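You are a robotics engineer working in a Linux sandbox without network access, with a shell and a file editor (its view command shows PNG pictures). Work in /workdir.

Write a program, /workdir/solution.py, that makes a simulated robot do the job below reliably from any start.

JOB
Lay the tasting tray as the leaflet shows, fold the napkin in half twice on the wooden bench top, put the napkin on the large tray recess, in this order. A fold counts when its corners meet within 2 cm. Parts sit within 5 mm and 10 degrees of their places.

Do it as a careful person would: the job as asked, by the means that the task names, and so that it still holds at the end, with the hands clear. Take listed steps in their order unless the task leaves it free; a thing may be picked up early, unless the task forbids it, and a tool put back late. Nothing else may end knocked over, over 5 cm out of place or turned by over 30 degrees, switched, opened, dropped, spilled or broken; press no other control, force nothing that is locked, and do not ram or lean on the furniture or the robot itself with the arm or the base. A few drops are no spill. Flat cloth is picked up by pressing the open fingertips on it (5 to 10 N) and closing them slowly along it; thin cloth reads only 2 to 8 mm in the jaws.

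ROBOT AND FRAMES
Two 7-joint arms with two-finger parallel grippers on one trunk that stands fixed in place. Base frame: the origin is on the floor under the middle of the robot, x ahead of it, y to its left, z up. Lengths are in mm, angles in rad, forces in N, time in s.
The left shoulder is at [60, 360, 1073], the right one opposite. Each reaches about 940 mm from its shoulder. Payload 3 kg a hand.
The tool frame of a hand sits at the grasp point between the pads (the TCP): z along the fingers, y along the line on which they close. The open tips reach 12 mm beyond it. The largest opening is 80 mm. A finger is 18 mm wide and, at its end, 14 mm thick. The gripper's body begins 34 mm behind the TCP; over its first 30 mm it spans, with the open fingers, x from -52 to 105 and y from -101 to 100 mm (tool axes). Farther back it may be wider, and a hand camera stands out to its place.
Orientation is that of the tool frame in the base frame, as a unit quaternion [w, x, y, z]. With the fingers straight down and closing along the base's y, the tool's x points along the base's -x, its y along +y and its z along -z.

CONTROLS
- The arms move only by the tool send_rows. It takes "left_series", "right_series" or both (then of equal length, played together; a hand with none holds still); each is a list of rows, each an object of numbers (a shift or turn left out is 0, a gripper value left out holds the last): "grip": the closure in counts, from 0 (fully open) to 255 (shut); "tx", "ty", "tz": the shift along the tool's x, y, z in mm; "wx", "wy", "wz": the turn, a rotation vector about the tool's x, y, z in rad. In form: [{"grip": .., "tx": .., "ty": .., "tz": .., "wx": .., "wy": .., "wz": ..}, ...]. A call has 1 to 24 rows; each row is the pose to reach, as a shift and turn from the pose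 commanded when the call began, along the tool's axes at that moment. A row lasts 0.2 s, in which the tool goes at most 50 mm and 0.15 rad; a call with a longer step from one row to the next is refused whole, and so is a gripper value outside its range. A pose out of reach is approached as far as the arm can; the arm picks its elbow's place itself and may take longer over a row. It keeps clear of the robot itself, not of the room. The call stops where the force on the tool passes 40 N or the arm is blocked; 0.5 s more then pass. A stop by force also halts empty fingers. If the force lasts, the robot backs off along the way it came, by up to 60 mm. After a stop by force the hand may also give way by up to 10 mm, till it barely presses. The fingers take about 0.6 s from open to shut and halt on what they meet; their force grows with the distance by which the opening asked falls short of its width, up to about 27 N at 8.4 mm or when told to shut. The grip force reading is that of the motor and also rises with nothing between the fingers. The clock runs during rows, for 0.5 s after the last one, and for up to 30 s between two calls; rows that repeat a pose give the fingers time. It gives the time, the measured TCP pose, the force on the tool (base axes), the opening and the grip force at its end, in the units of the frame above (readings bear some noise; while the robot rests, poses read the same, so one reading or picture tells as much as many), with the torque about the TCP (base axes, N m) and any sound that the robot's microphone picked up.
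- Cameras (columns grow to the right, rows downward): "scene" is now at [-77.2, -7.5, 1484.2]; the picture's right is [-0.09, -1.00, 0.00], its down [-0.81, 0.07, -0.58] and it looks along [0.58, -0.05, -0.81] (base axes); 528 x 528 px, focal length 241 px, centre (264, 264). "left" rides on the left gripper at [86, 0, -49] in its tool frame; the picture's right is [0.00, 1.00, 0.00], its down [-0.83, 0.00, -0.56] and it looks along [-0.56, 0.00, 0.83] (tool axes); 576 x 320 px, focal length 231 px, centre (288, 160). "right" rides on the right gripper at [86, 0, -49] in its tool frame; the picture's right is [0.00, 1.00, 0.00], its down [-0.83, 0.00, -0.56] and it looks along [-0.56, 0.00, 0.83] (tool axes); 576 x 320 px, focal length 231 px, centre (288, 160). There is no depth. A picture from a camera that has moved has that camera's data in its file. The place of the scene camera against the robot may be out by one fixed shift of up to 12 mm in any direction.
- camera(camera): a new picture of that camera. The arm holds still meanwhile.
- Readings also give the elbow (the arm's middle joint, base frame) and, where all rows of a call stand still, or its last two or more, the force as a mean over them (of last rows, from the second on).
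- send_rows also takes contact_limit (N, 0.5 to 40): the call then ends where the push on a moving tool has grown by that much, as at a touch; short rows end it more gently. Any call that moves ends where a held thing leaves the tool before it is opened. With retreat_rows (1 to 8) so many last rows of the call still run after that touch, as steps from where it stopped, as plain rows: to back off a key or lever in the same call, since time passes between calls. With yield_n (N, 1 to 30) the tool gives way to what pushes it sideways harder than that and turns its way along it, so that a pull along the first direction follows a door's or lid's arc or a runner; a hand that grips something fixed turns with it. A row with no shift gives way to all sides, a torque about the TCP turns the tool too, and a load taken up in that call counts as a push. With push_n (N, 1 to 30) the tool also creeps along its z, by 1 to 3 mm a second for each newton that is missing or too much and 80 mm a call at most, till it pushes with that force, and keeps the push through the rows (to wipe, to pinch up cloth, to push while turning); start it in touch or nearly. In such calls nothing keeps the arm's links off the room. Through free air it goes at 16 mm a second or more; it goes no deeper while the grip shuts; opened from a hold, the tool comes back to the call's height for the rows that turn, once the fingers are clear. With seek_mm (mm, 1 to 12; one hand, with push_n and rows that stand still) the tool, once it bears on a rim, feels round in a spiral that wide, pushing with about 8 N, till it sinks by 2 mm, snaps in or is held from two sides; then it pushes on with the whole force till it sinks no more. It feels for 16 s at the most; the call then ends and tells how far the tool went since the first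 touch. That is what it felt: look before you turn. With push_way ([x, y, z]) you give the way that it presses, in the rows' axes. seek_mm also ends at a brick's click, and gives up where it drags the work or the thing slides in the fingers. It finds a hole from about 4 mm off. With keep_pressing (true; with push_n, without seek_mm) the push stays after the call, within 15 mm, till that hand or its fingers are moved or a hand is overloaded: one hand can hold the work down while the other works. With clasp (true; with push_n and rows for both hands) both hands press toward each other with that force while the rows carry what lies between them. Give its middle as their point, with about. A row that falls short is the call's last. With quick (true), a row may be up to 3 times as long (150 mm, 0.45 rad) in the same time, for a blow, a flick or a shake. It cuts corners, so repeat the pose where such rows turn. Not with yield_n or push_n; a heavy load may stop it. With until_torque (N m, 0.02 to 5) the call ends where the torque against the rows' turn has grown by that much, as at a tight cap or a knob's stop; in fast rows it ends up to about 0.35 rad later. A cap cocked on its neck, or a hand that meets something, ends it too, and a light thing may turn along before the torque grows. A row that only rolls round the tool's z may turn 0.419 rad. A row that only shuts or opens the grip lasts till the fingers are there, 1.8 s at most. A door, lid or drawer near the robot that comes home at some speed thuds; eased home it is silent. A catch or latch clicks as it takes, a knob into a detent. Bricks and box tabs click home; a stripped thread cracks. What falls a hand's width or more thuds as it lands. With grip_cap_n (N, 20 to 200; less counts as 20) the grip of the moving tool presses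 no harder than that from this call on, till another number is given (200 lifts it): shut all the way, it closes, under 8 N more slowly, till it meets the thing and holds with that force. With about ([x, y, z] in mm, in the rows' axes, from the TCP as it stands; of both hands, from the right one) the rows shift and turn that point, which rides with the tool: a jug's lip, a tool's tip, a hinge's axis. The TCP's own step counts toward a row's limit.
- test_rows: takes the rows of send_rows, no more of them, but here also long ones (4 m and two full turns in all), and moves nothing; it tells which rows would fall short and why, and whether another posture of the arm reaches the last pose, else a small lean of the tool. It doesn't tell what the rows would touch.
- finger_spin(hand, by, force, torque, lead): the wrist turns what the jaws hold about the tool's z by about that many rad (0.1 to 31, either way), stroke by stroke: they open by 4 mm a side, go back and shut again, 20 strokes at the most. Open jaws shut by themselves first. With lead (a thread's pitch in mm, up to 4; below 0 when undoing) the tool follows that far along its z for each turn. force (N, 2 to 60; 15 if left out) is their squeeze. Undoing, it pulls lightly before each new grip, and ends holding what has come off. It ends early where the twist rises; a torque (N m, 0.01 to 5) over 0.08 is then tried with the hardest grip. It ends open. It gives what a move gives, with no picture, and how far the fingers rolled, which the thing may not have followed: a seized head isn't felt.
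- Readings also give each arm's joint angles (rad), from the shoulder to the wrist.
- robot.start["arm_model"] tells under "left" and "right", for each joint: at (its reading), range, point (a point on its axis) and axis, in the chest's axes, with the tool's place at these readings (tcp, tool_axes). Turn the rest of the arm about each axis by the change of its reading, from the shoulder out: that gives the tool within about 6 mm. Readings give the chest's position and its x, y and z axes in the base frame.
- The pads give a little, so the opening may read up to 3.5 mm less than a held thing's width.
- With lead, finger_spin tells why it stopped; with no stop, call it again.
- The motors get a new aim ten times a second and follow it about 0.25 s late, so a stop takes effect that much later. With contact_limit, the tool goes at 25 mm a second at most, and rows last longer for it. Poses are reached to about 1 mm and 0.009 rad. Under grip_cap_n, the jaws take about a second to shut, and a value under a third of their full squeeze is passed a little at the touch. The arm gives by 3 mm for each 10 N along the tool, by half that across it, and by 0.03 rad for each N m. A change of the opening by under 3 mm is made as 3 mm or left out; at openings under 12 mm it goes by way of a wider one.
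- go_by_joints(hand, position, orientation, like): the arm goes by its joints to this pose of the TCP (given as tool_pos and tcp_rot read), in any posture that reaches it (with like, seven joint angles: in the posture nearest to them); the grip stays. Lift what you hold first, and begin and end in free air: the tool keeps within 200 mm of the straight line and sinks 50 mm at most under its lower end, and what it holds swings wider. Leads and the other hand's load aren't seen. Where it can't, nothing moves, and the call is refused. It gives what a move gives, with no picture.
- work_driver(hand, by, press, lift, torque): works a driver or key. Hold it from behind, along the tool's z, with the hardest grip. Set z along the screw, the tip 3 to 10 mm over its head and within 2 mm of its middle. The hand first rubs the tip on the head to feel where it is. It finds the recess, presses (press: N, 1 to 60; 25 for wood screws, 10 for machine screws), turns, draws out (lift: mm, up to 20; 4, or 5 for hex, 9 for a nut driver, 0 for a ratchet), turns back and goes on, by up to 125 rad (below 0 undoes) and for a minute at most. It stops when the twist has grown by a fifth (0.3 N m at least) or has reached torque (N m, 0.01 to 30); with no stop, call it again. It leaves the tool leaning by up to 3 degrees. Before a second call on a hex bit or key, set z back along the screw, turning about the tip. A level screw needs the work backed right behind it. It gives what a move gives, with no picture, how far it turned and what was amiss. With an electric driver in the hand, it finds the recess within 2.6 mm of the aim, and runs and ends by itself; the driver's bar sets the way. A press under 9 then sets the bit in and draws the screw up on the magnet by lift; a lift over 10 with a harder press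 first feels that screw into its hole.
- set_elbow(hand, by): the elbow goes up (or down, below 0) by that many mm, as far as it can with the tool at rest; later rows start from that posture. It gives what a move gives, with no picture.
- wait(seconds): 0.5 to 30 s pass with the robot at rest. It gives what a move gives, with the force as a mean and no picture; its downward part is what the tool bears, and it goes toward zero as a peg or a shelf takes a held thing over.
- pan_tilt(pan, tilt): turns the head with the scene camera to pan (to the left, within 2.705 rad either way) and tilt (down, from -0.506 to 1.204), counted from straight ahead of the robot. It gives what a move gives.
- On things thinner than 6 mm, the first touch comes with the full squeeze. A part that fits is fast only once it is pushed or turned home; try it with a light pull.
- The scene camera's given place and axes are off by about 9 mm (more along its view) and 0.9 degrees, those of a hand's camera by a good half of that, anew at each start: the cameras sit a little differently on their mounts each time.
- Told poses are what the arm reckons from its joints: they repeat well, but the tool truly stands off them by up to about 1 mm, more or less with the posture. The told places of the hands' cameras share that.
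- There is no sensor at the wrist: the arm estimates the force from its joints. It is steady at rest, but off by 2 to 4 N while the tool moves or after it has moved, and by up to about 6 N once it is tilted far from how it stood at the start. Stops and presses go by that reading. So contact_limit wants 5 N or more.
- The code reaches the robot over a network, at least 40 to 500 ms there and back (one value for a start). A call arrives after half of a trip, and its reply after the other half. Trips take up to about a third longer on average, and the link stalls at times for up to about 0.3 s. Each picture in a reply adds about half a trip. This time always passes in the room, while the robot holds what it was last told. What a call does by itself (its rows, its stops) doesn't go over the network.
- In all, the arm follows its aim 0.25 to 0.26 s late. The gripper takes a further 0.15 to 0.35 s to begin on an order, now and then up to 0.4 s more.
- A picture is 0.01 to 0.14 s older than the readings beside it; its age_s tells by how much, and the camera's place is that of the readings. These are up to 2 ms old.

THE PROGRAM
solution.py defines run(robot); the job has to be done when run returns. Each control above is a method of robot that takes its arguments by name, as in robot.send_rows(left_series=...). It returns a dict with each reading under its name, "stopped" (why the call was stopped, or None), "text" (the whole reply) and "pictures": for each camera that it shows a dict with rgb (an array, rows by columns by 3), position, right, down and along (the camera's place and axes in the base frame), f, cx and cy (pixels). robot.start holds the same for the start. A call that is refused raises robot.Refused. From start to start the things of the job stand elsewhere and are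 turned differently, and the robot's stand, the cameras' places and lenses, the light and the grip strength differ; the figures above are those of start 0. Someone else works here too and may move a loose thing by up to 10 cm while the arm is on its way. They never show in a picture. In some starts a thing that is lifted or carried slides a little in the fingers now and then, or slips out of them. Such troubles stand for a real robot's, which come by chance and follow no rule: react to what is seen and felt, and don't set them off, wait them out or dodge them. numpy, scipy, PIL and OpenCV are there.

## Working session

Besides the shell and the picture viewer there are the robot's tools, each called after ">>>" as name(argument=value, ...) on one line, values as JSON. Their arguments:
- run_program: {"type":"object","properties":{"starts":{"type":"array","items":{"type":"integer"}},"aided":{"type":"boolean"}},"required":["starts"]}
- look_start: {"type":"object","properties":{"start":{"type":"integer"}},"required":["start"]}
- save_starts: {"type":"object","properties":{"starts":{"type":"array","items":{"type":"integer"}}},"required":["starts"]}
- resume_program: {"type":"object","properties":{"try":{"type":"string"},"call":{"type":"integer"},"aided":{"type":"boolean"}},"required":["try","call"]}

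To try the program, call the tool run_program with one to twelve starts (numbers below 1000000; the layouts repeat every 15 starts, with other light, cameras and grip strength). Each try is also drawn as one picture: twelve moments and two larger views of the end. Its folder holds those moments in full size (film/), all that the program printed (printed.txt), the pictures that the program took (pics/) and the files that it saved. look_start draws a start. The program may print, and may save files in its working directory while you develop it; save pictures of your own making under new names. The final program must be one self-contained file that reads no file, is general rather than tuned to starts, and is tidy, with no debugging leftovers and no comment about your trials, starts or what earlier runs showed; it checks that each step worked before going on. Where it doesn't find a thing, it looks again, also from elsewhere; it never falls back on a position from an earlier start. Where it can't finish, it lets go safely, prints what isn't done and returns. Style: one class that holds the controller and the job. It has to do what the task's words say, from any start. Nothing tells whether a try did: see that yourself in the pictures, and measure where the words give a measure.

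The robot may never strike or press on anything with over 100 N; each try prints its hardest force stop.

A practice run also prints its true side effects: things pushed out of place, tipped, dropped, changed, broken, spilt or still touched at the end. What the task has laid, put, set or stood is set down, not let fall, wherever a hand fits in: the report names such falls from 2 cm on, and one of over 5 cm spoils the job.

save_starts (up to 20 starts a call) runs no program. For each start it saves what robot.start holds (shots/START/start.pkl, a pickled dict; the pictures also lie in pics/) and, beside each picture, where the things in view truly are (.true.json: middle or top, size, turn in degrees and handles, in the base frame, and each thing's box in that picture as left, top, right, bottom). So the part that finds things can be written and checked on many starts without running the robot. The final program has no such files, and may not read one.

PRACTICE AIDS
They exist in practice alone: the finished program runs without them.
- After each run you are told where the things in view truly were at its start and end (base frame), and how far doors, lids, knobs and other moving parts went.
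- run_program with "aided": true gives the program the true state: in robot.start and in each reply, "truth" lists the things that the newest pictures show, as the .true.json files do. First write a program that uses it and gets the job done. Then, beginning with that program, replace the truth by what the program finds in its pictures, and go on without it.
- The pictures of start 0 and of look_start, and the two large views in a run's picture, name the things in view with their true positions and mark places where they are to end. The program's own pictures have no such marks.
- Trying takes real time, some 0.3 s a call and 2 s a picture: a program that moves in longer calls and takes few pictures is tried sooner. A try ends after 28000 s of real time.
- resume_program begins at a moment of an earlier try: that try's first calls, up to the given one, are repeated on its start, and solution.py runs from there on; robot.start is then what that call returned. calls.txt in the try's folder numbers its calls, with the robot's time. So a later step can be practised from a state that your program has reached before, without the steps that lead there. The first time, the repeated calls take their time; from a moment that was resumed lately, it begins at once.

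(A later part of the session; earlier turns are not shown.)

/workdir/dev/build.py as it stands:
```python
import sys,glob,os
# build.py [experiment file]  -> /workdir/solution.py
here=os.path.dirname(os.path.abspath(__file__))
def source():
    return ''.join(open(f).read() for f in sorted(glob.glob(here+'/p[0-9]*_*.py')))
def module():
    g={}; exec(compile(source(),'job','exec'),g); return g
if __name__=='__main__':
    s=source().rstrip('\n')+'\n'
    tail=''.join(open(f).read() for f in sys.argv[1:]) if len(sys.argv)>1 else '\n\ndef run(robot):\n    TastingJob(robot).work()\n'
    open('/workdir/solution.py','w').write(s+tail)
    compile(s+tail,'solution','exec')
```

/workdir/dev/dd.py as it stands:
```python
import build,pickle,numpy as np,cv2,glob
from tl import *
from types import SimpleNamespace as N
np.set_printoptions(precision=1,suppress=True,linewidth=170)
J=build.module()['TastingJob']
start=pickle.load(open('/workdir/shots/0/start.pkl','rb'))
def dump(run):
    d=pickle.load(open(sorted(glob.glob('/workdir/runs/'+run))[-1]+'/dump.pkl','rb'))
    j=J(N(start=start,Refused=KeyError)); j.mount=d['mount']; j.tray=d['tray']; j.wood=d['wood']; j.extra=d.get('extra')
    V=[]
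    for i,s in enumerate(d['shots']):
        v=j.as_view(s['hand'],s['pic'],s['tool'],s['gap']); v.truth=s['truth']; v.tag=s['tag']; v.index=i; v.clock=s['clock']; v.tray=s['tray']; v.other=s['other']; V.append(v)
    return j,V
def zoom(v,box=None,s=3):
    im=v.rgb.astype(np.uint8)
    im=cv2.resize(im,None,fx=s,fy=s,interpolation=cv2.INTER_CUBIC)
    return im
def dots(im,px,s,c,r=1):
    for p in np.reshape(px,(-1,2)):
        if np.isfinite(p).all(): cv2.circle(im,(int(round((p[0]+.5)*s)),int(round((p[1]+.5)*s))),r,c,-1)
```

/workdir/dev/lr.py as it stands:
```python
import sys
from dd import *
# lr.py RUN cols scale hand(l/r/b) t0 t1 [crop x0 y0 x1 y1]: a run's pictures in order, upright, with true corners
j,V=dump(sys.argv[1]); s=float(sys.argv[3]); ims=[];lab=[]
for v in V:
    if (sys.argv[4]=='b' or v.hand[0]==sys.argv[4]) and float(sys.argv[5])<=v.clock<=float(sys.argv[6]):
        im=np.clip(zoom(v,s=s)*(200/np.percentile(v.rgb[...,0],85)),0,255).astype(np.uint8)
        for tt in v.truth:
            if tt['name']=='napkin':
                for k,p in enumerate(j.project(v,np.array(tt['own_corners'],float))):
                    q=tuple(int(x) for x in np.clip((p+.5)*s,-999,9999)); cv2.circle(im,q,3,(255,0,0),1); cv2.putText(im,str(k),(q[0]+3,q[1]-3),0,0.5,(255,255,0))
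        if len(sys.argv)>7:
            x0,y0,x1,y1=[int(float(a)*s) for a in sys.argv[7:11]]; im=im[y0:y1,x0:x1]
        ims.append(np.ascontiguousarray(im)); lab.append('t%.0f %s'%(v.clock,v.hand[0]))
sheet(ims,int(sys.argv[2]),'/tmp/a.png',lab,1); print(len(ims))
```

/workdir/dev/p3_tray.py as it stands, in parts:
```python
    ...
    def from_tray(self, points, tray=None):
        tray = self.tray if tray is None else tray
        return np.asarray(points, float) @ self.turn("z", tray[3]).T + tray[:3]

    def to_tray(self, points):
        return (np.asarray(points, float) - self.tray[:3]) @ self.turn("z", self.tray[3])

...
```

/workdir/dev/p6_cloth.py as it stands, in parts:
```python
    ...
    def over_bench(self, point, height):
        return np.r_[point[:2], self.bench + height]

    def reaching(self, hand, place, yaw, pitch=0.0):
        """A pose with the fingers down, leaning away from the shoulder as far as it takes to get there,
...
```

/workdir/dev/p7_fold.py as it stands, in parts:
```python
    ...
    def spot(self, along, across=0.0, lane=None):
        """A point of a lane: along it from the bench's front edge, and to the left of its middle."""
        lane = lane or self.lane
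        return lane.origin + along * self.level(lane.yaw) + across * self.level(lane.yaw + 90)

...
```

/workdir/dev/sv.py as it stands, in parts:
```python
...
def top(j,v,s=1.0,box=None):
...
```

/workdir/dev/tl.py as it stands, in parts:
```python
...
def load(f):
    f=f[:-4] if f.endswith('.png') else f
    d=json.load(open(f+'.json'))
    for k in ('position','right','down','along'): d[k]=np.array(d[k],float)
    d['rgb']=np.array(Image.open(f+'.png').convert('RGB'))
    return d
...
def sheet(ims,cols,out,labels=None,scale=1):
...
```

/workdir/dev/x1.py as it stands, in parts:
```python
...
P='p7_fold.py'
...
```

```bash
cd /workdir/dev; for r in ../runs/05[4-7]_*; do grep -H -A2 -E "card before release" $r/log.txt | grep -E "before release|seated card" | cut -c1-150 | sed 's/.*runs.//; s/.log.txt//' | tr '\n' ' ' | cut -c1-260; echo; done | grep release; grep -n -E "^ *[0-9]+ +3(1[0-9]|[2-4][0-9])\." ../runs/057_start34/calls.txt | cut -c1-220; python3 lr.py 057_start34 3 0.8 r 314 360; sed -n '/def leaning_card/,/^$/p' p5_lay.py; grep -n "RELEASE_GAP =\|HEADROOM =\|STANCE =\|WIDTH =" p*.py
```

```text
054_start15:257   card before release [  68.6 -100.1   32.9] 18 [  63.9 -100.6   47. ] 054_start15-270 seated card True [ 1.1 -0.7  0.6] 0.95 err [0.8 0.  1. ] yaw -0 tilt 0/3 
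054_start16:130   card before release [-101.5  178.6   10.2] 67 [-70.1 149.   71.6] 
054_start17:230   card before release [  68.1 -101.3   33.5] 17 [  63.8 -100.8   48. ] 054_start17-245 seated card True [ 1.  -0.9  1.2] 0.87 err [-0.3  0.1  1. ] yaw 0 tilt 0/2 
054_start19:255   card before release [  67.4 -100.3   34.4] 18 [  62.7 -100.9   48.1] 054_start19-268 seated card True [0.3 0.9 1.6] 0.85 err [-0.5  0.5  1.5] yaw 0 tilt 0/2 
054_start20:225   card before release [  68.  -100.    33.4] 18 [  63.1 -100.8   47.6] 054_start20-240 seated card True [ 0.9 -0.8  1.3] 0.95 err [ 0.7 -1.1  1.2] yaw -1 tilt 0/2 
054_start21:376   card before release [ 68.6 -99.8  33.4] 17 [  64.2 -100.1   47.3] 054_start21-389 seated card True [1.3 0.3 0.1] 0.73 err [0.5 0.1 0. ] yaw 0 tilt 0/3 
054_start22:301   card before release [ 67.6 -99.7  34.7] 18 [  62.9 -101.    48. ] 054_start22-316 seated card True [ 1.2 -0.3  0.2] 0.81 err [ 0.2 -0.6 -0.2] yaw -0 tilt 0/3 
054_start23:325   card before release [ 68.9 -99.8  33.8] 17 [ 64.1 -99.5  47.7] 054_start23-341 seated card True [ 0.8 -0.7  1.4] 0.80 err [0.2 0.3 0.9] yaw -0 tilt 0/2 
054_start25:238   card before release [  68.9 -101.2   34.6] 18 [ 64.3 -99.6  47.9] 054_start25-251 seated card True [ 0.7 -1.5  1.6] 0.88 err [-1.  -0.2  1.2] yaw -0 tilt 0/3 
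054_start26:139   card before release [  68.  -100.8   33. ] 18 [  63.3 -100.5   46.8] 054_start26-153 seated card True [ 1.2 -1.3  1. ] 0.82 err [ 0.3 -0.2  1.3] yaw 0 tilt 0/2 
054_start27:146   card before release [ 68.1 -99.7  33.2] 17 [  63.6 -100.2   48.2] 054_start27-160 seated card True [0.9 0.9 1.1] 0.88 err [0.8 0.4 1.2] yaw 0 tilt 0/3 
054_start29:263   card before release [  67.9 -100.8   33.6] 17 [ 63.7 -99.5  48.4] 054_start29-278 seated card True [ 1.1 -0.6  0.5] 0.83 err [-0.1 -0.2  0.2] yaw 0 tilt 0/3 
055_start0:84   card before release [-191.2  385.7   24.3] 0 [-70.   60.3  57.3] 055_start0:236   card before release [-114.6  332.3   -5.7] 94 [-112.4  332.2   65.3] 
055_start1:218   card before release [-129.2  290.6   -5.1] 92 [-136.1  292.2   65.4] 
055_start4:210   card before release [-114.8  265.3    1.4] 88 [-112.4  265.1   65.7] 
055_start5:187   card before release [-117.8  251.6   23.6] 0 [-78.7 251.9  71.5] 055_start5:238   card before release [ 66.7 -99.6  32.6] 17 [ 63.5 -99.9  48.6] 055_start5-251 seated card True [ 0.5 -0.   1.6] 0.98 err [ 1.6 -0.2  2.3] yaw -0 tilt 0/3 
055_start7:302   card before release [-10.4 268.   -0.9] 84 [-21.9 264.9  69.4] 
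055_start8:283   card before release [-101.1  277.9   -5. ] 94 [-98.1 273.9  65.2] 
056_start0:220   card before release [-90.6 295.1  -5.7] 94 [-88.5 292.2  65.6] 
056_start1:209   card before release [-211.9  347.7   25.2] 2 [-200.2  347.    70.7] 
056_start13:266   card before release [ 17.4 101.5   3.8] 94 [ 19.5 102.6  72.3] 
056_start8:287   card before release [28.4 57.8  4. ] 94 [30.9 56.6 72.4] 
056_start9:383   card before release [  65.  -102.1   43. ] 22 [  63.7 -100.3   47.2] 056_start9-399 seated card False [ 3.1 -5.8 -0.6] 0.58 err [ 3.7  2.6 -3.3] yaw 0 tilt 4/3 056_start9:448   card before release [  67.5 -100.8   36. ] 18 [ 59.6 -99.9  61.7] 
057_start30:395   card before release [  68.6 -100.7   33.2] 18 [  63.9 -100.6   46.2] 057_start30-410 seated card True [ 0.8 -0.4  0.1] 0.96 err [0.2 0.2 0.3] yaw -0 tilt 0/0 
057_start31:316   card before release [ 66.3 -98.4  34.3] 22 [  60.6 -100.8   47.1] 057_start31-331 seated card True [0.2 0.5 0.3] 0.96 err [ 0.2 -0.8 -0.6] yaw 0 tilt 0/1 
057_start32:324   card before release [  68.5 -100.4   33.4] 18 [  63.6 -100.6   47.2] 057_start32-338 seated card True [ 0.7 -0.7  0.4] 0.90 err [-0.8 -0.5  0.3] yaw 0 tilt 0/0 
057_start33:296   card before release [ 68.4 -98.5  33.6] 16 [ 64.9 -98.5  45.3] 057_start33-309 seated card True [0.2 0.7 0.9] 0.96 err [-1.  -0.5  0.5] yaw 0 tilt 0/0 
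057_start34:336   card before release [ 69.8 -99.   38. ] 18 [ 64.7 -99.8  50. ] 057_start34-349 seated card False [0.4 0.  0. ] 0.01 err [23.3  1.1  9.3] yaw -0 tilt 56/0 
057_start35:328   card before release [  67.4 -100.7   33.8] 17 [ 63.3 -99.9  47.7] 057_start35-340 seated card True [ 0.1 -0.2  1.2] 0.96 err [-0.4  0.6  0.7] yaw -0 tilt 0/0 
057_start37:332   card before release [ 67.2 -99.2  33. ] 18 [ 62.9 -99.4  47.2] 057_start37-346 seated card True [ 0.6 -0.7 -0.3] 0.87 err [-0.5 -1.5 -0. ] yaw -0 tilt 0/1 
057_start38:439   card before release [  67.9 -101.2   33.3] 17 [  63.9 -100.1   46.4] 057_start38-454 seated card True [ 0.4 -1.1  0.8] 0.99 err [-0.5  0.6  0.8] yaw -0 tilt 0/0 
057_start39:403   card before release [  68.1 -100.1   33.7] 17 [  63.1 -101.1   49. ] 057_start39-419 seated card True [ 0.6 -0.3  0.4] 0.94 err [-0.4 -0.5  0. ] yaw 1 tilt 0/1 
057_start41:302   card before release [  68.3 -100.7   33.6] 17 [ 63.3 -99.3  47.3] 057_start41-315 seated card True [ 0.4 -1.   0.4] 0.94 err [-1.1  0.8  0. ] yaw 0 tilt 0/1 
057_start42:356   card before release [  69.1 -100.9   34. ] 17 [  64.1 -100.6   48.4] 057_start42-370 seated card True [ 0.6 -0.9  0.7] 0.99 err [-0.6 -0.   0. ] yaw 0 tilt 0/0 
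057_start44:377   card before release [  68.6 -100.6   34.4] 18 [ 63.6 -99.7  48.2] 057_start44-390 seated card True [ 0.7 -0.9  0.7] 0.88 err [-0.7 -0.8 -0.4] yaw 0 tilt 0/0 
189:189 310.3 s send_rows
190:190 313.3 s send_rows
191:191 315.8 s send_rows
192:192 315.9 s camera
193:193 316.0 s camera
194:194 318.6 s go_by_joints
195:195 318.7 s camera
196:196 321.9 s go_by_joints
197:197 322.7 s send_rows
198:198 323.7 s send_rows
199:199 324.4 s send_rows
200:200 328.2 s send_rows
201:201 332.0 s send_rows
202:202 333.8 s send_rows
203:203 335.6 s send_rows
204:204 335.6 s camera
205:205 337.3 s send_rows
206:206 338.9 s send_rows
207:207 340.7 s send_rows
208:208 341.5 s send_rows
209:209 342.4 s send_rows
210:210 346.1 s go_by_joints
211:211 346.1 s camera
212:212 348.8 s send_rows
213:213 348.9 s camera
9
    def leaning_card(self, lean, shift):
        """The card's pose when it leans toward the robot on the near edge of its foot, at the slot's near wall."""
        x, y, half, _ = self.HOLLOWS["card"]
        pivot = (x - half + 0.4 + self.TRAY_DEPTH * np.tan(np.radians(lean)) + shift, y, 0.0)
        rot = self.turn("z", self.tray[3]) @ self.turn("y", -lean)
        return self.from_tray(pivot) + rot @ np.array([4.3, 0, self.STANCE["card"]]), rot

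p4_parts.py:61:    STANCE = {"cake": 17.0, "fork": 6.0, "card": 38.8, "fallen card": 2.2}
p5_lay.py:218:    WIDTH = {"cake": 41.5, "fork": 11.5, "card": 1.2, "fallen card": 12.0}
p5_lay.py:219:    RELEASE_GAP = {"cake": 48.0, "fork": 16.0, "card": 14.0, "fallen card": 20.0}
p5_lay.py:221:    HEADROOM = {"cake": 22.0, "fork": 15.0, "card": 30.0, "fallen card": 12.0}
p7_fold.py:98:    CORNER_STANCE = (90, 30)
```

View /tmp/a.png

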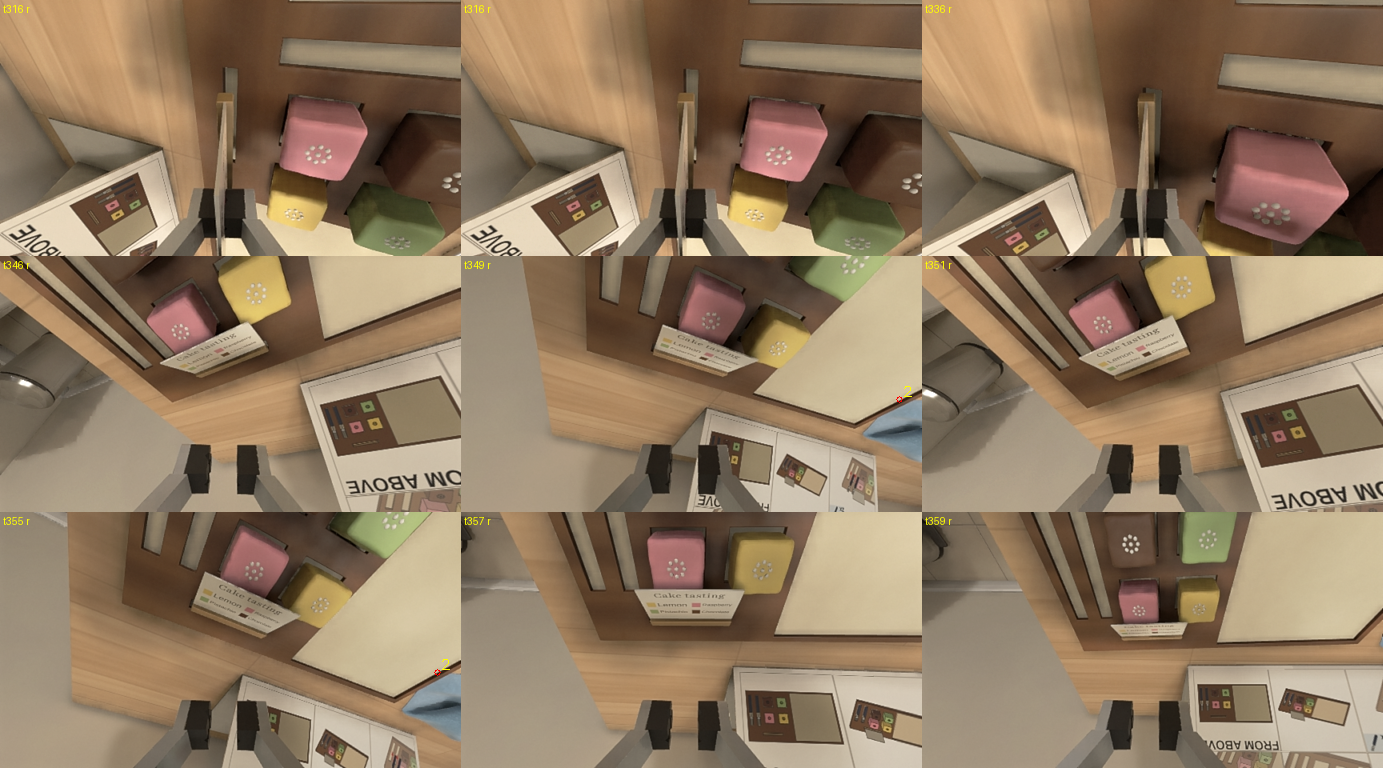

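```bash
cd /workdir/dev; for s in 30 31 32 33 35 37 38 39 41 42 44; do sed -n '/inspect card/,/before release/p' ../runs/057_start$s/log.txt | grep -E "pick card|STOP|carried" | cut -c1-120 | tr '\n' '|' | sed 's/right True//; s/  */ /g' | cut -c1-330; echo; done; python3 - <<'EOF'
from dd import *
j,V=dump('057_start34')
for v in V:
    if 280<v.clock<350: print(v.index,v.clock,v.tag[:40],v.tray,j.to_tray(v.tool[0]),[ (t['centre'],t['tilt']) for t in v.truth if 'card' in t['name']], [t['centre'] for t in v.truth if 'tray' in t['name']])
EOF
sed -n '/def tray_has_moved/,/^$/p' p*.py;  sed -n '/def track_tray/,/^$/p' p*.py; sed -n '/def plan_move/,/^$/p' p5_lay.py
```

```text
370 pick card cost 0.0 [-0. -0.4 8.6] pitch 0 lean 17 gap 1.7 19.5|380 carried card 1.7 err [ 0.7 0.8 -0.9] yaw -0 tilt 17/17|

286 pick card cost 13.0 [-0. -1.1 8.7] pitch 0 lean 21 gap 1.7 17.0|296 carried card 1.7 err [-0.2 -0.4 -0.3] yaw 0 tilt 21/21|312 STOP row 16 (right hand): F changed by as mu z [(797.3, [-1.8, 0.3, 1.3])]|

300 pick card cost 3.0 [0. 0.2 9.5] pitch -24 lean 17 gap 1.7 21.1|310 carried card 1.7 err [ 0.2 -0.8 -1.1] yaw -1 tilt 17/17|

267 pick card cost 1.0 [0. 0.3 8.3] pitch -8 lean 17 gap 1.7 22.4|278 carried card 1.7 err [ 0.7 -0.6 -1.8] yaw 0 tilt 17/17|

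298 pick card cost 0.0 [0. 0.3 9.4] pitch 0 lean 17 gap 1.6 21.5|307 carried card 1.6 err [-0.2 0.4 -1.6] yaw -0 tilt 17/17|324 STOP row 16 (right hand): F changed by as mu z [(798.9, [-1.5, -0.2, 0.7])]|

301 pick card cost 12.0 [0. 0.3 8.2] pitch 0 lean 17 gap 1.6 22.7|311 carried card 1.6 err [0.3 0.2 1.1] yaw -0 tilt 17/17|328 STOP row 13 (right hand): F changed by as mu z [(799.2, [0.6, 1.2, 0.5])]|

406 pick card cost 0.0 [0. 0.3 9.2] pitch 0 lean 17 gap 1.7 23.5|417 carried card 1.7 err [ 0.1 1.2 -1.4] yaw 0 tilt 17/17|

381 pick card cost 3.0 [-0. -0.6 9.9] pitch -24 lean 17 gap 1.6 18.5|389 carried card 1.6 err [-0.5 0.3 0.5] yaw 0 tilt 17/17|399 STOP row 16 (right hand): F changed by as mu z [(800.2, [0.0, -0.1, 2.3])]|403 STOP row 8 (right hand): F changed by as muc z [(797.3, [1.0, 0.2, 2.7])]|

274 pick card cost 1.0 [0. 0.7 8.6] pitch -8 lean 17 gap 1.6 20.0|284 carried card 1.6 err [-0.5 1.3 -0.5] yaw 0 tilt 17/17|298 STOP row 16 (right hand): F changed by as mu z [(798.8, [-1.6, -1.7, 0.0])]|

324 pick card cost 0.0 [-0. -0.4 8.9] pitch 0 lean 17 gap 1.6 20.3|334 carried card 1.6 err [-0.3 1.6 1. ] yaw 0 tilt 17/17|352 STOP row 16 (right hand): F changed by as mu z [(799.5, [-0.7, -1.3, 1.6])]|

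346 pick card cost 0.0 [0. 0.6 8.8] pitch 0 lean 17 gap 1.8 19.4|356 carried card 1.8 err [-0.8 1.9 0.4] yaw -0 tilt 17/17|373 STOP row 16 (right hand): F changed by as mu z [(799.1, [0.1, -1.7, 0.7])]|

    def tray_has_moved(self):
        """Has the left hand look for the tray while the right one is busy."""
        before = self.tray
        self.refind_tray("left")
        self.park("left")
        return np.abs(self.tray - before).max() > 3

    def track_tray(self, view):
        """Updates the tray's pose from a picture; tells whether the tray is about where it was."""
        tray, share = self.fit_tray([view], self.tray, self.free_hollows(), reaches=(7, 3, 2))
        if share > 0.6 and np.linalg.norm(tray[:2] - self.tray[:2]) < 12 and abs(tray[3] - self.tray[3]) < 3:
            self.move_tray(tray)
            return True
        return False

    def plan_move(self, slot, hand, relay):
        """The best way for a hand to pick a part up and put it down, or None."""
        part = self.loose[slot]
        tilted = part.rot[2, 2] < np.cos(np.radians({"card": 90, "fallen card": 7}.get(part.kind, 4.5)))
        rot = part.rot if tilted else self.turn("z", self.heading(part.rot[:, 0]))
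        others, beside_goal = self.obstacles(slot), self.obstacles(slot, rim=False)
        width = self.WIDTH[part.kind]
        if part.kind == "fallen card":
            # Where it leans on something, the hand's body sets a limit to the slant.
            rot = rot @ self.turn("y", max(np.degrees(np.arcsin(rot[2, 0])) - 20, 0))
        stands = [(0.0, part.place, rot, (5, 8, 14, 22))]
        if part.kind == "card":
            # Far out, the fingers can only come at a slant; they then tip the card onto the near edge of its foot.
            heel, tipped = np.array([4.3, 0, self.STANCE["card"]]), rot @ self.turn("y", -17)
            stands.append((12.0, part.place + (tipped - rot) @ heel, tipped, (46,)))
        options = []
        for (effort, middle, rot, extras), (cost, *hold) in itertools.product(stands, self.holds(part)):
            place, frame = self.tool_for(middle, rot, hold)
            if place[2] - self.hand_depth(frame, boxes=slice(0, 2)) < self.bench + 12:
                continue
            rooms = {width + extra: min(self.clearance(place, frame, width + extra, others), 6) for extra in extras}
            gap = max(rooms, key=lambda gap: rooms[gap] + gap / 6 if rooms[gap] > 0 else -gap)
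            room = rooms[gap]
            cost += effort + 0.5 * (6 - room) + (10 if room < 0 else 0) + (3 if gap < width + 6 else 0)
            for extra, there, turned, lean in self.goals(slot, relay):
                end, end_frame = self.tool_for(there, turned, hold)
                end_frame = self.turn(turned[:, 1], -lean) @ end_frame
                if part.kind == "cake" and not relay:
                    extra += abs(self.heading(-end_frame[:, 0])) / 60
                if part.kind == "fork" and not relay:
                    extra += max(3 - self.clearance(end, end_frame, self.RELEASE_GAP["fork"], beside_goal), 0)
                options.append(Record(cost=cost + extra, hold=hold, pick=(place, frame), gap=gap, tight=room < 0,
                                      goal=(there, turned), lean=lean, end=(end, end_frame)))
        postures = {}
Traceback (most recent call last):
  File "<stdin>", line 4, in <module>
KeyError: 'centre'
```

```bash
cd /workdir/dev; python3 - <<'EOF'
from dd import *
j,V=dump('057_start34')
for v in V:
    if 270<v.clock<352: print(v.index,'%.0f'%v.clock,v.tag[:30],v.tray,j.to_tray(v.tool[0]),[ (t['centre'],t['tilt']) for t in v.truth if 'card' in t['name']])
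print([t for t in V[-1].truth if 'tray' in t['name']])
for s in (30,31,32,33,35,37,38,39,41,42,44):
    j,V=dump('057_start%d'%s); k=[i for i,v in enumerate(V) if 'set_gap/put_down' in v.tag][-1]
    print(s,[(v.hand[0],v.tray-V[k+3].tray) for v in V[k-2:k+1]])
EOF
sed -n '/def fit_tray/,/^$/p' p3_tray.py; sed -n '/def refind_tray/,/^$/p' p*.py; sed -n '/def move_tray/,/^$/p' p*.py; sed -n '/def free_hollows/,/^$/p' p*.py; grep -n -A6 "SHAPES =" p4_parts.py
```

```text
35 276 look_at_seat/check_seated/lay [ 799.8 -234.   747.     3.2] [ -58.1 -108.1  108.9] [([593.0, 83.0, 773.0], 0)]
36 279 look_at_seat/check_seated/lay [ 799.8 -234.   747.     3.2] [ -58.3 -109.   110.6] [([593.0, 83.0, 773.0], 0)]
37 285 inspect/inspect/lay [ 799.8 -233.6  747.     3.2] [-206.4  345.4  130.5] [([593.0, 83.0, 773.0], 0)]
38 289 inspect/inspect/lay [ 799.8 -233.6  747.     3.2] [-213.3  326.   130.5] [([593.0, 83.0, 773.0], 0)]
39 298 pick/pick/lay/lay_tray [ 799.8 -233.6  747.     3.2] [-187.9  327.3  110.3] [([593.0, 83.0, 773.0], 0)]
40 316 carry/put_down/put_down/lay [ 799.8 -233.6  747.     3.2] [ 56.2 -98.9  85.1] [([865.0, -330.0, 820.0], 17)]
41 316 put_down/put_down/lay/lay_tray [ 799.8 -233.6  747.     3.2] [ 56.2 -98.9  85.1] [([865.0, -330.0, 820.0], 17)]
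42 319 refind_tray/tray_has_moved/put [ 799.8 -233.6  747.     3.2] [-125.3  213.7  171.6] [([865.0, -330.0, 820.0], 17)]
43 336 set_gap/put_down/put_down/lay [ 800.4 -234.4  747.     3.4] [ 66.8 -99.3  50. ] [([876.0, -329.0, 785.0], 18)]
44 346 look_at_seat/check_seated/lay [ 800.4 -234.4  747.     3.4] [ 42.9 -79.9 140.6] [([860.0, -330.0, 771.0], 56)]
45 349 look_at_seat/check_seated/lay [ 800.4 -234.4  747.     3.4] [  40.6 -115.7  141.3] [([860.0, -330.0, 771.0], 56)]
46 351 inspect/inspect/lay [ 799.4 -233.2  747.     3.1] [ 56.5 -87.4 139.2] [([860.0, -330.0, 771.0], 56)]
[{'name': 'tasting tray', 'centre': [800.0, -234.0, 747.0], 'size': [425.0, 220.0, 14.0], 'yaw': -87.0, 'tilt': 0, 'foot_top_z': [740.0, 754.0]}, {'name': 'large tray recess', 'top': [794.0, -133.0, 749.0], 'size': [204.0, 204.0], 'yaw': -87.0}]
30 [('r', array([ 0.7,  0.3,  0. , -0. ])), ('r', array([ 0.7,  0.3,  0. , -0. ])), ('r', array([ 0.3,  0.1,  0. , -0.1]))]
31 [('r', array([-0.1,  0.7,  0. ,  0. ])), ('l', array([-0.1,  0.7,  0. ,  0. ])), ('r', array([ 0.5,  0.8,  0. , -0.3]))]
32 [('r', array([0.4, 0.2, 0. , 0. ])), ('r', array([0.4, 0.2, 0. , 0. ])), ('r', array([ 0.4, -0.1,  0. , -0.1]))]
33 [('r', array([ 0.4, -0.1,  0. , -0. ])), ('l', array([ 0.4, -0.1,  0. , -0. ])), ('r', array([ 1. ,  0.3,  0. , -0.1]))]
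35 [('r', array([ 0.5, -0. ,  0. , -0. ])), ('l', array([ 0.5, -0. ,  0. , -0. ])), ('r', array([ 1.2, -0.8,  0. ,  0.1]))]
37 [('r', array([ 0.4, -0.3,  0. ,  0.1])), ('l', array([ 0.4, -0.3,  0. ,  0.1])), ('r', array([ 1.2, -0.2,  0. , -0. ]))]
38 [('r', array([ 0.4,  0.1,  0. , -0. ])), ('l', array([ 0.4,  0.1,  0. , -0. ])), ('r', array([ 1.4, -0.3,  0. , -0.1]))]
39 [('r', array([1.5, 0. , 0. , 0.1])), ('r', array([1.5, 0. , 0. , 0.1])), ('r', array([ 1.1, -0.2,  0. ,  0. ]))]
41 [('r', array([ 0.3,  0.4,  0. , -0. ])), ('l', array([ 0.3,  0.4,  0. , -0. ])), ('r', array([ 1.8, -0.3,  0. , -0.2]))]
42 [('r', array([ 0.2, -0.1,  0. ,  0.1])), ('l', array([ 0.2, -0.1,  0. ,  0.1])), ('r', array([-0. ,  0.2,  0. ,  0.2]))]
44 [('r', array([ 0.9, -0.2,  0. , -0. ])), ('l', array([ 0.9, -0.2,  0. , -0. ])), ('r', array([1. , 0.3, 0. , 0. ]))]
    def fit_tray(self, views, tray, hollows, calibrate=None, reaches=(6, 3, 2), pads=False):
        """Fits the tray's pose to the pictures and, for the hand named by calibrate, its camera's mount.
        Returns the pose and the share of the edge points found that agree with it."""
        tray, share = np.array(tray, float), 0.0
        level = tray[2]
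        firmness = 0.05 if self.tray is None else 5.0
        for reach in reaches:
            edges = [self.tray_edges(view, tray, reach, hollows) for view in views]
            if sum(len(points) for points, _, _ in edges) < 40:
                return tray, 0.0
            fingers = [(view, *self.pad_edges(view, 2 * reach)) for view in views if pads and view.hand == calibrate]

    def refind_tray(self, hand="right"):
        """Looks for the tray afresh, in case it has been moved."""
        spot, yaw = ((-40, -20, 0), 0) if hand == "right" else ((-30, 150, 0), -30)
        for distance, pitch in ((330, -12), (300, 0)) if hand == "right" else ((290, 12), (340, 20)):
            view = self.look_at(hand, self.from_tray(spot), distance, yaw, pitch, (0, 10, 20))
            if view is None:
                continue
            if self.track_tray(view):
                return
            tray, match = self.search_tray(view, self.tray[2])
            tray, share = self.fit_tray([view], tray, self.free_hollows(), reaches=(8, 4, 2))
            if match > 0.4 and share > 0.6 and np.linalg.norm(tray[:2] - self.tray[:2]) < 150:
                self.move_tray(tray)
                return
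        raise self.Trouble("the tray is not in sight")

    def move_tray(self, tray):
        """Enters a new place of the tray, which takes along what has been laid on it."""
        tray = np.r_[tray[:2], self.tray[2], tray[3]]
        for part in self.laid.values():
            part.place = self.from_tray(self.to_tray(part.place), tray)
            part.rot = self.turn("z", tray[3] - self.tray[3]) @ part.rot
        self.tray = tray

    def free_hollows(self):
        return [name for name in self.HOLLOWS if name not in self.laid]

58:    SHAPES = {"cake": ((21.0, 21.0, 17.0), 4.0), "fork": ((38.0, 5.8, 6.0), 2.0), "card": ((0.6, 44.0, 27.8), 0.3),
59-              "fallen card": ((27.5, 44.0, 0.6), 0.3)}
60-    # The height of that shape's middle above what the part stands on.
61-    STANCE = {"cake": 17.0, "fork": 6.0, "card": 38.8, "fallen card": 2.2}
62-    CAKES = ("lemon", "raspberry", "pistachio", "chocolate")
63-
64-    def new_part(self, name, place, yaw):
```

```bash
cd /workdir/dev; sed -n 256,263p p7_fold.py; grep -h -B3 "edge caught" ../runs/05[347]_*/log.txt | grep -E "touch|pinch l" | cut -c1-150 | sed 's/np.float64//g' | paste - - | head -20; echo; grep -h -B1 "MARK flaws" ../runs/05[34]_*/log.txt | grep -v "^--" | paste - - | sed 's/MARK//g; s/  */ /g' | awk '{print}' | sed -E 's/ -?[0-9]+,-?[0-9]+,-?[0-9]+//g' | cut -c1-120
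```

```text
        return points, self.SIDE - 2 * self.INSET

    def lay_by_ridge(self, points, length, height, stations):
        """Pinches a ridge at two points near the side edges, lifts the napkin by it, and draws what then hangs
        over the bench's front edge, through stations (along, height)."""
        slack = length - np.linalg.norm(points[0] - points[1])
        yaw = self.heading(points[1] - points[0])
        insets = [next((extra for extra in range(0, 30, 2) if self.clear_of_others(point + side * extra * self.level(yaw), yaw) > 16),
509 touch [((1.5), 0.2), ((1.3), 1.3)]	515 pinch l y-88 p-0 gap 29.8 c3@100; r y-88 p-0 gap 1.8 c2@69;
567 touch [((2.6), 1.6), ((2.8), 1.0)]	574 pinch l y-89 p-0 gap 30.0 c2@76; r y-90 p-0 gap 30.2 c0@76;
532 touch [((2.4), 0.0), ((2.5), 2.2)]	540 pinch l y-90 p-0 gap 5.9 c3@38 c2@50; r y-90 p-0 gap 29.4 c0@71;
1439 touch [((2.2), 3.1), ((2.0), 1.7)]	1448 pinch l y-93 p0 gap 29.9 c3@75; r y-94 p-0 gap 1.7 c2@36;
537 touch [((2.9), 3.3), ((2.4), 1.2)]	553 pinch l y-89 p-0 gap 30.0 c3@76; r y-89 p0 gap 29.7 c0@73;
507 touch [((1.5), 0.6), ((1.1), -0.4)]	519 pinch l y-90 p-0 gap 29.8 c0@89; r y-90 p0 gap 30.3 c1@91;
779 touch [((1.4), -0.5), ((2.1), 1.7)]	787 pinch l y-86 p-0 gap 1.7 c0@32; r y-86 p-0 gap 30.0 c1@82;
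637 touch [((2.9), 1.0), ((2.2), 1.2)]	644 pinch l y-80 p-0 gap 1.4 c2@35; r y-81 p-0 gap 29.9 c3@73;
676 touch [((3.0), 1.5), ((2.1), 0.7)]	683 pinch l y-86 p-0 gap 2.0 c2@34; r y-85 p0 gap 29.6 c3@65;
1073 touch [((3.1), 0.4), ((2.9), 0.1)]	1080 pinch l y-82 p0 gap 1.8 c0@30; r y-82 p0 gap 29.8 c1@84;
1280 touch [((2.0), 1.2), ((2.0), 2.6)]	1288 pinch l y-93 p-0 gap 1.9 c1@37; r y-90 p-0 gap 30.1 c0@72;

587 folded 311 True 319x156 fill 0.96 [3 4]	587 flaws [ 4.8 -3.2 -2.3] True
707 folded 311 True 318x157 fill 0.97 [2 2]	707 flaws [ 6. -3.4 -2. ] True
549 folded 311 True 321x155 fill 0.97 [ 3 19]	549 flaws [ 9.2 -3.7 -0.7] True
588 folded 311 True 320x156 fill 0.95 [11 24]	588 flaws [ 8.7 -1.3 -1.8] True
522 folded 311 True 322x161 fill 0.96 [18 23]	522 flaws [10.6 5.8 -4. ] True
637 folded 311 True 318x160 fill 0.96 [1 5]	637 flaws [ 7.2 -6.5 -1. ] True
514 folded 311 True 319x158 fill 0.97 [6 9]	514 flaws [ 7.1 -1. -1.7] True
555 folded 311 True 317x157 fill 0.97 [5 5]	555 flaws [ 4. -2.3 -1.6] True
894 folded 311 True 319x159 fill 0.95 [ 9 16]	894 flaws [ 7. -6.2 0.7] True
740 folded 311 False 334x167 fill 0.90 [23 36]	740 flaws [22.9 4.6 -8.6] False
519 folded 311 True 320x158 fill 0.97 [5 5]	519 flaws [ 8.9 -1.1 -1.2] True
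567 folded 311 True 318x157 fill 0.97 [5 8]	567 flaws [ 6.7 -1.5 -1.2] True
426 folded 311 True 315x157 fill 0.97 [5 6]	426 flaws [ 4.4 -4. -2.7] True
425 folded 311 True 319x158 fill 0.96 [ 8 12]	425 flaws [ 7.2 -1.2 -2.1] True
586 folded 311 False 339x184 fill 0.86 [27 76]	586 flaws [23.8 -3.3 22.6] False
966 folded 311 True 323x158 fill 0.96 [7 8]	966 flaws [11.7 -1.5 0.4] True
```

```bash
cd /workdir/dev; cat > mp.py <<'EOF'
import sys,re
from sv import *
ims=[];lab=[]
for name,ts in (('057_start30',[762]),('057_start31',[620,659,1057]),('057_start35',[1264,1304])):
    j,V=dump(name); lane=pickle.load(open('/workdir/runs/'+name+'/dump.pkl','rb'))['more']['lane']; j.lane=lane; o=lane.origin
    for t in ts:
        v=[v for v in V if v.clock<=t+.6 and v.hand=='left'][-1]
        box=(530,760,o[1]-260,o[1]-30); s=2
        im=top(j,v,s,box); P=lambda p:(int((box[3]-p[1])*s),int((box[1]-p[0])*s))
        for p in lane.others.data[::3]: cv2.circle(im,P(p),0,(0,255,0),-1)
        w=[w for w in V if w.clock>t and w.hand=='right'][0]
        for side in (1,-1):
            q=[w.tool[0]+w.tool[1]@np.array([a,side*b,0]) for a,b in ((-9,15),(9,15),(9,29),(-9,29))]
            cv2.polylines(im,[np.array([P(p) for p in q])],True,(255,255,0))
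        ims.append(im); lab.append('%s t%d gap %.0f'%(name[9:],t,w.gap))
sheet(ims,3,'/tmp/a.png',lab,1)
EOF
python3 mp.py
```

```text
(no output)
```

View /tmp/a.png

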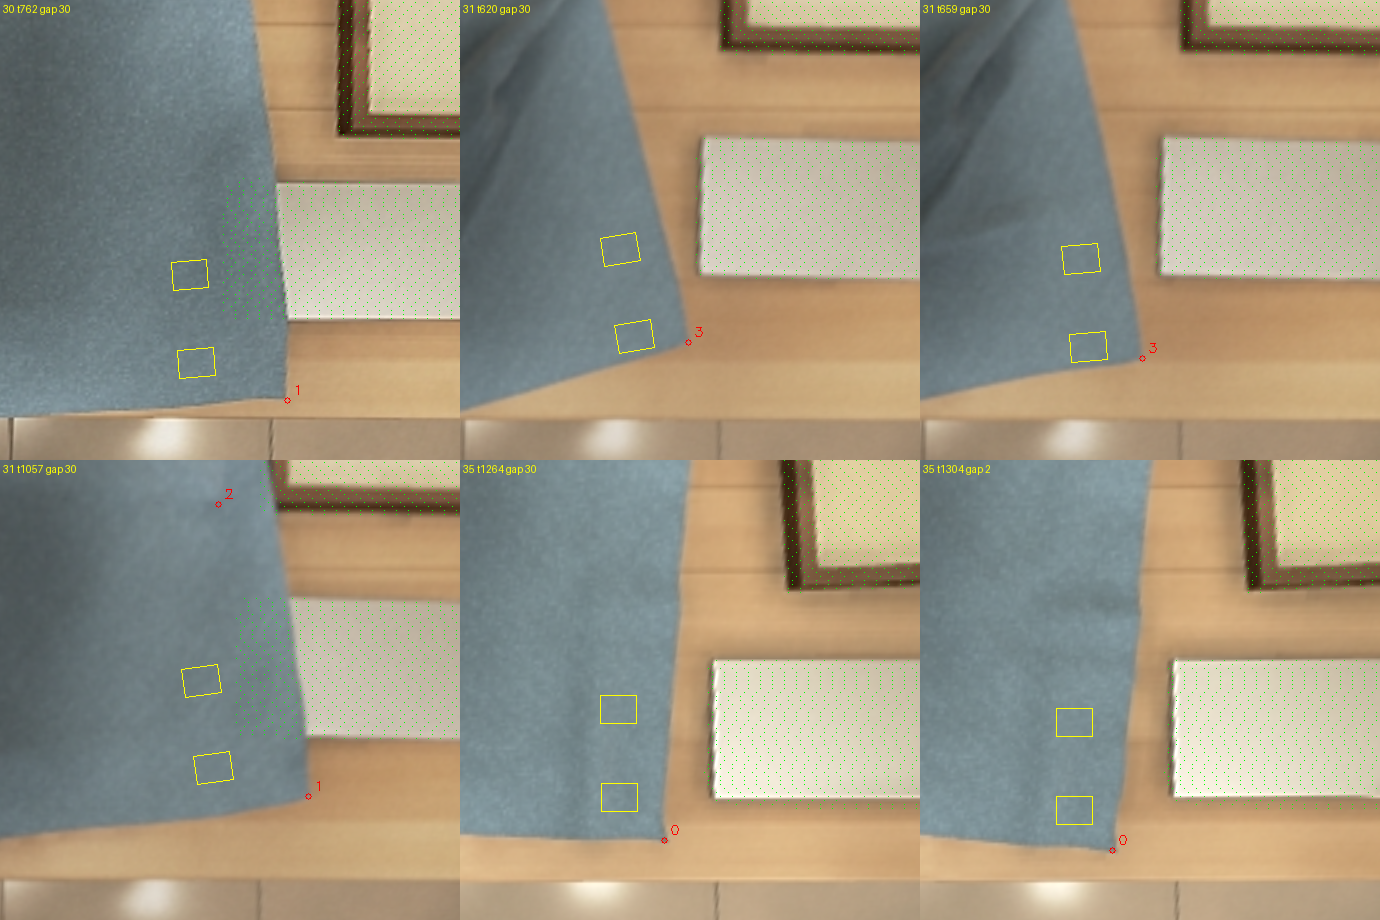

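```bash
cd /workdir/dev; python3 - <<'EOF'
from dd import *
for s in (30,31,32,33,34,38,39,41,42,44):
    j,V=dump('057_start%d'%s); j.lane=pickle.load(open('/workdir/runs/057_start%d/dump.pkl'%s,'rb'))['more']['lane']
    p=j.from_tray((0,36,0)); pl,R=j.reaching('right',j.over_bench(p,36),j.tray[3]-90)
    print(s,j.tray,j.lane.origin,'dist %.0f lean %.0f'%(np.linalg.norm(p[:2]-[60,-360]),np.degrees(np.arccos(-R[2,2]))), j.to_tray(np.r_[j.spot(130,-35),0])[:2])
EOF
cp p5_lay.py old12_p5.txt; cp p6_cloth.py old12_p6.txt; cp p7_fold.py old12_p7.txt; cat ed.py
```

```text
30 [ 800.5 -197.2  748.8   -0.2] [551. 216.] dist 767 lean 0 [-121.4  376.7]
31 [ 840.5 -162.4  747.7   -0.7] [549. 213.] dist 815 lean 8 [-165.7  338.4]
32 [ 805.1 -197.6  748.6   -2. ] [549.5 213. ] dist 772 lean 0 [-138.9  370.6]
33 [ 814.1 -215.3  748.4   -1.9] [550. 213.] dist 777 lean 0 [-147.4  388.5]
34 [ 798.9 -234.6  747.     3.1] [547. 165.] dist 754 lean 0 [-101.6  371. ]
38 [ 807.4 -215.3  748.7    1. ] [548.5 212. ] dist 768 lean 0 [-122.   394.5]
39 [ 802.1 -188.2  748.3   -1.8] [549.5 212. ] dist 772 lean 0 [-133.8  361.3]
41 [ 801.5 -191.8  748.4   -1.7] [550. 215.] dist 770 lean 0 [-132.6  368. ]
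42 [ 814.6 -219.3  748.     3.2] [548. 164.] dist 773 lean 0 [-117.1  355.3]
44 [ 822.  -215.4  747.6   -1. ] [550. 163.] dist 784 lean 0 [-147.9  340.9]
def sub(path, old, new, count=1):
    s=open(path).read(); assert old in s, (path, old[:60]); open(path,'w').write(s.replace(old,new,count))
def between(path, first, last, new):
    s=open(path).read(); a=s.index(first); b=s.index(last,a) if last else len(s); open(path,'w').write(s[:a]+new+s[b:])
```

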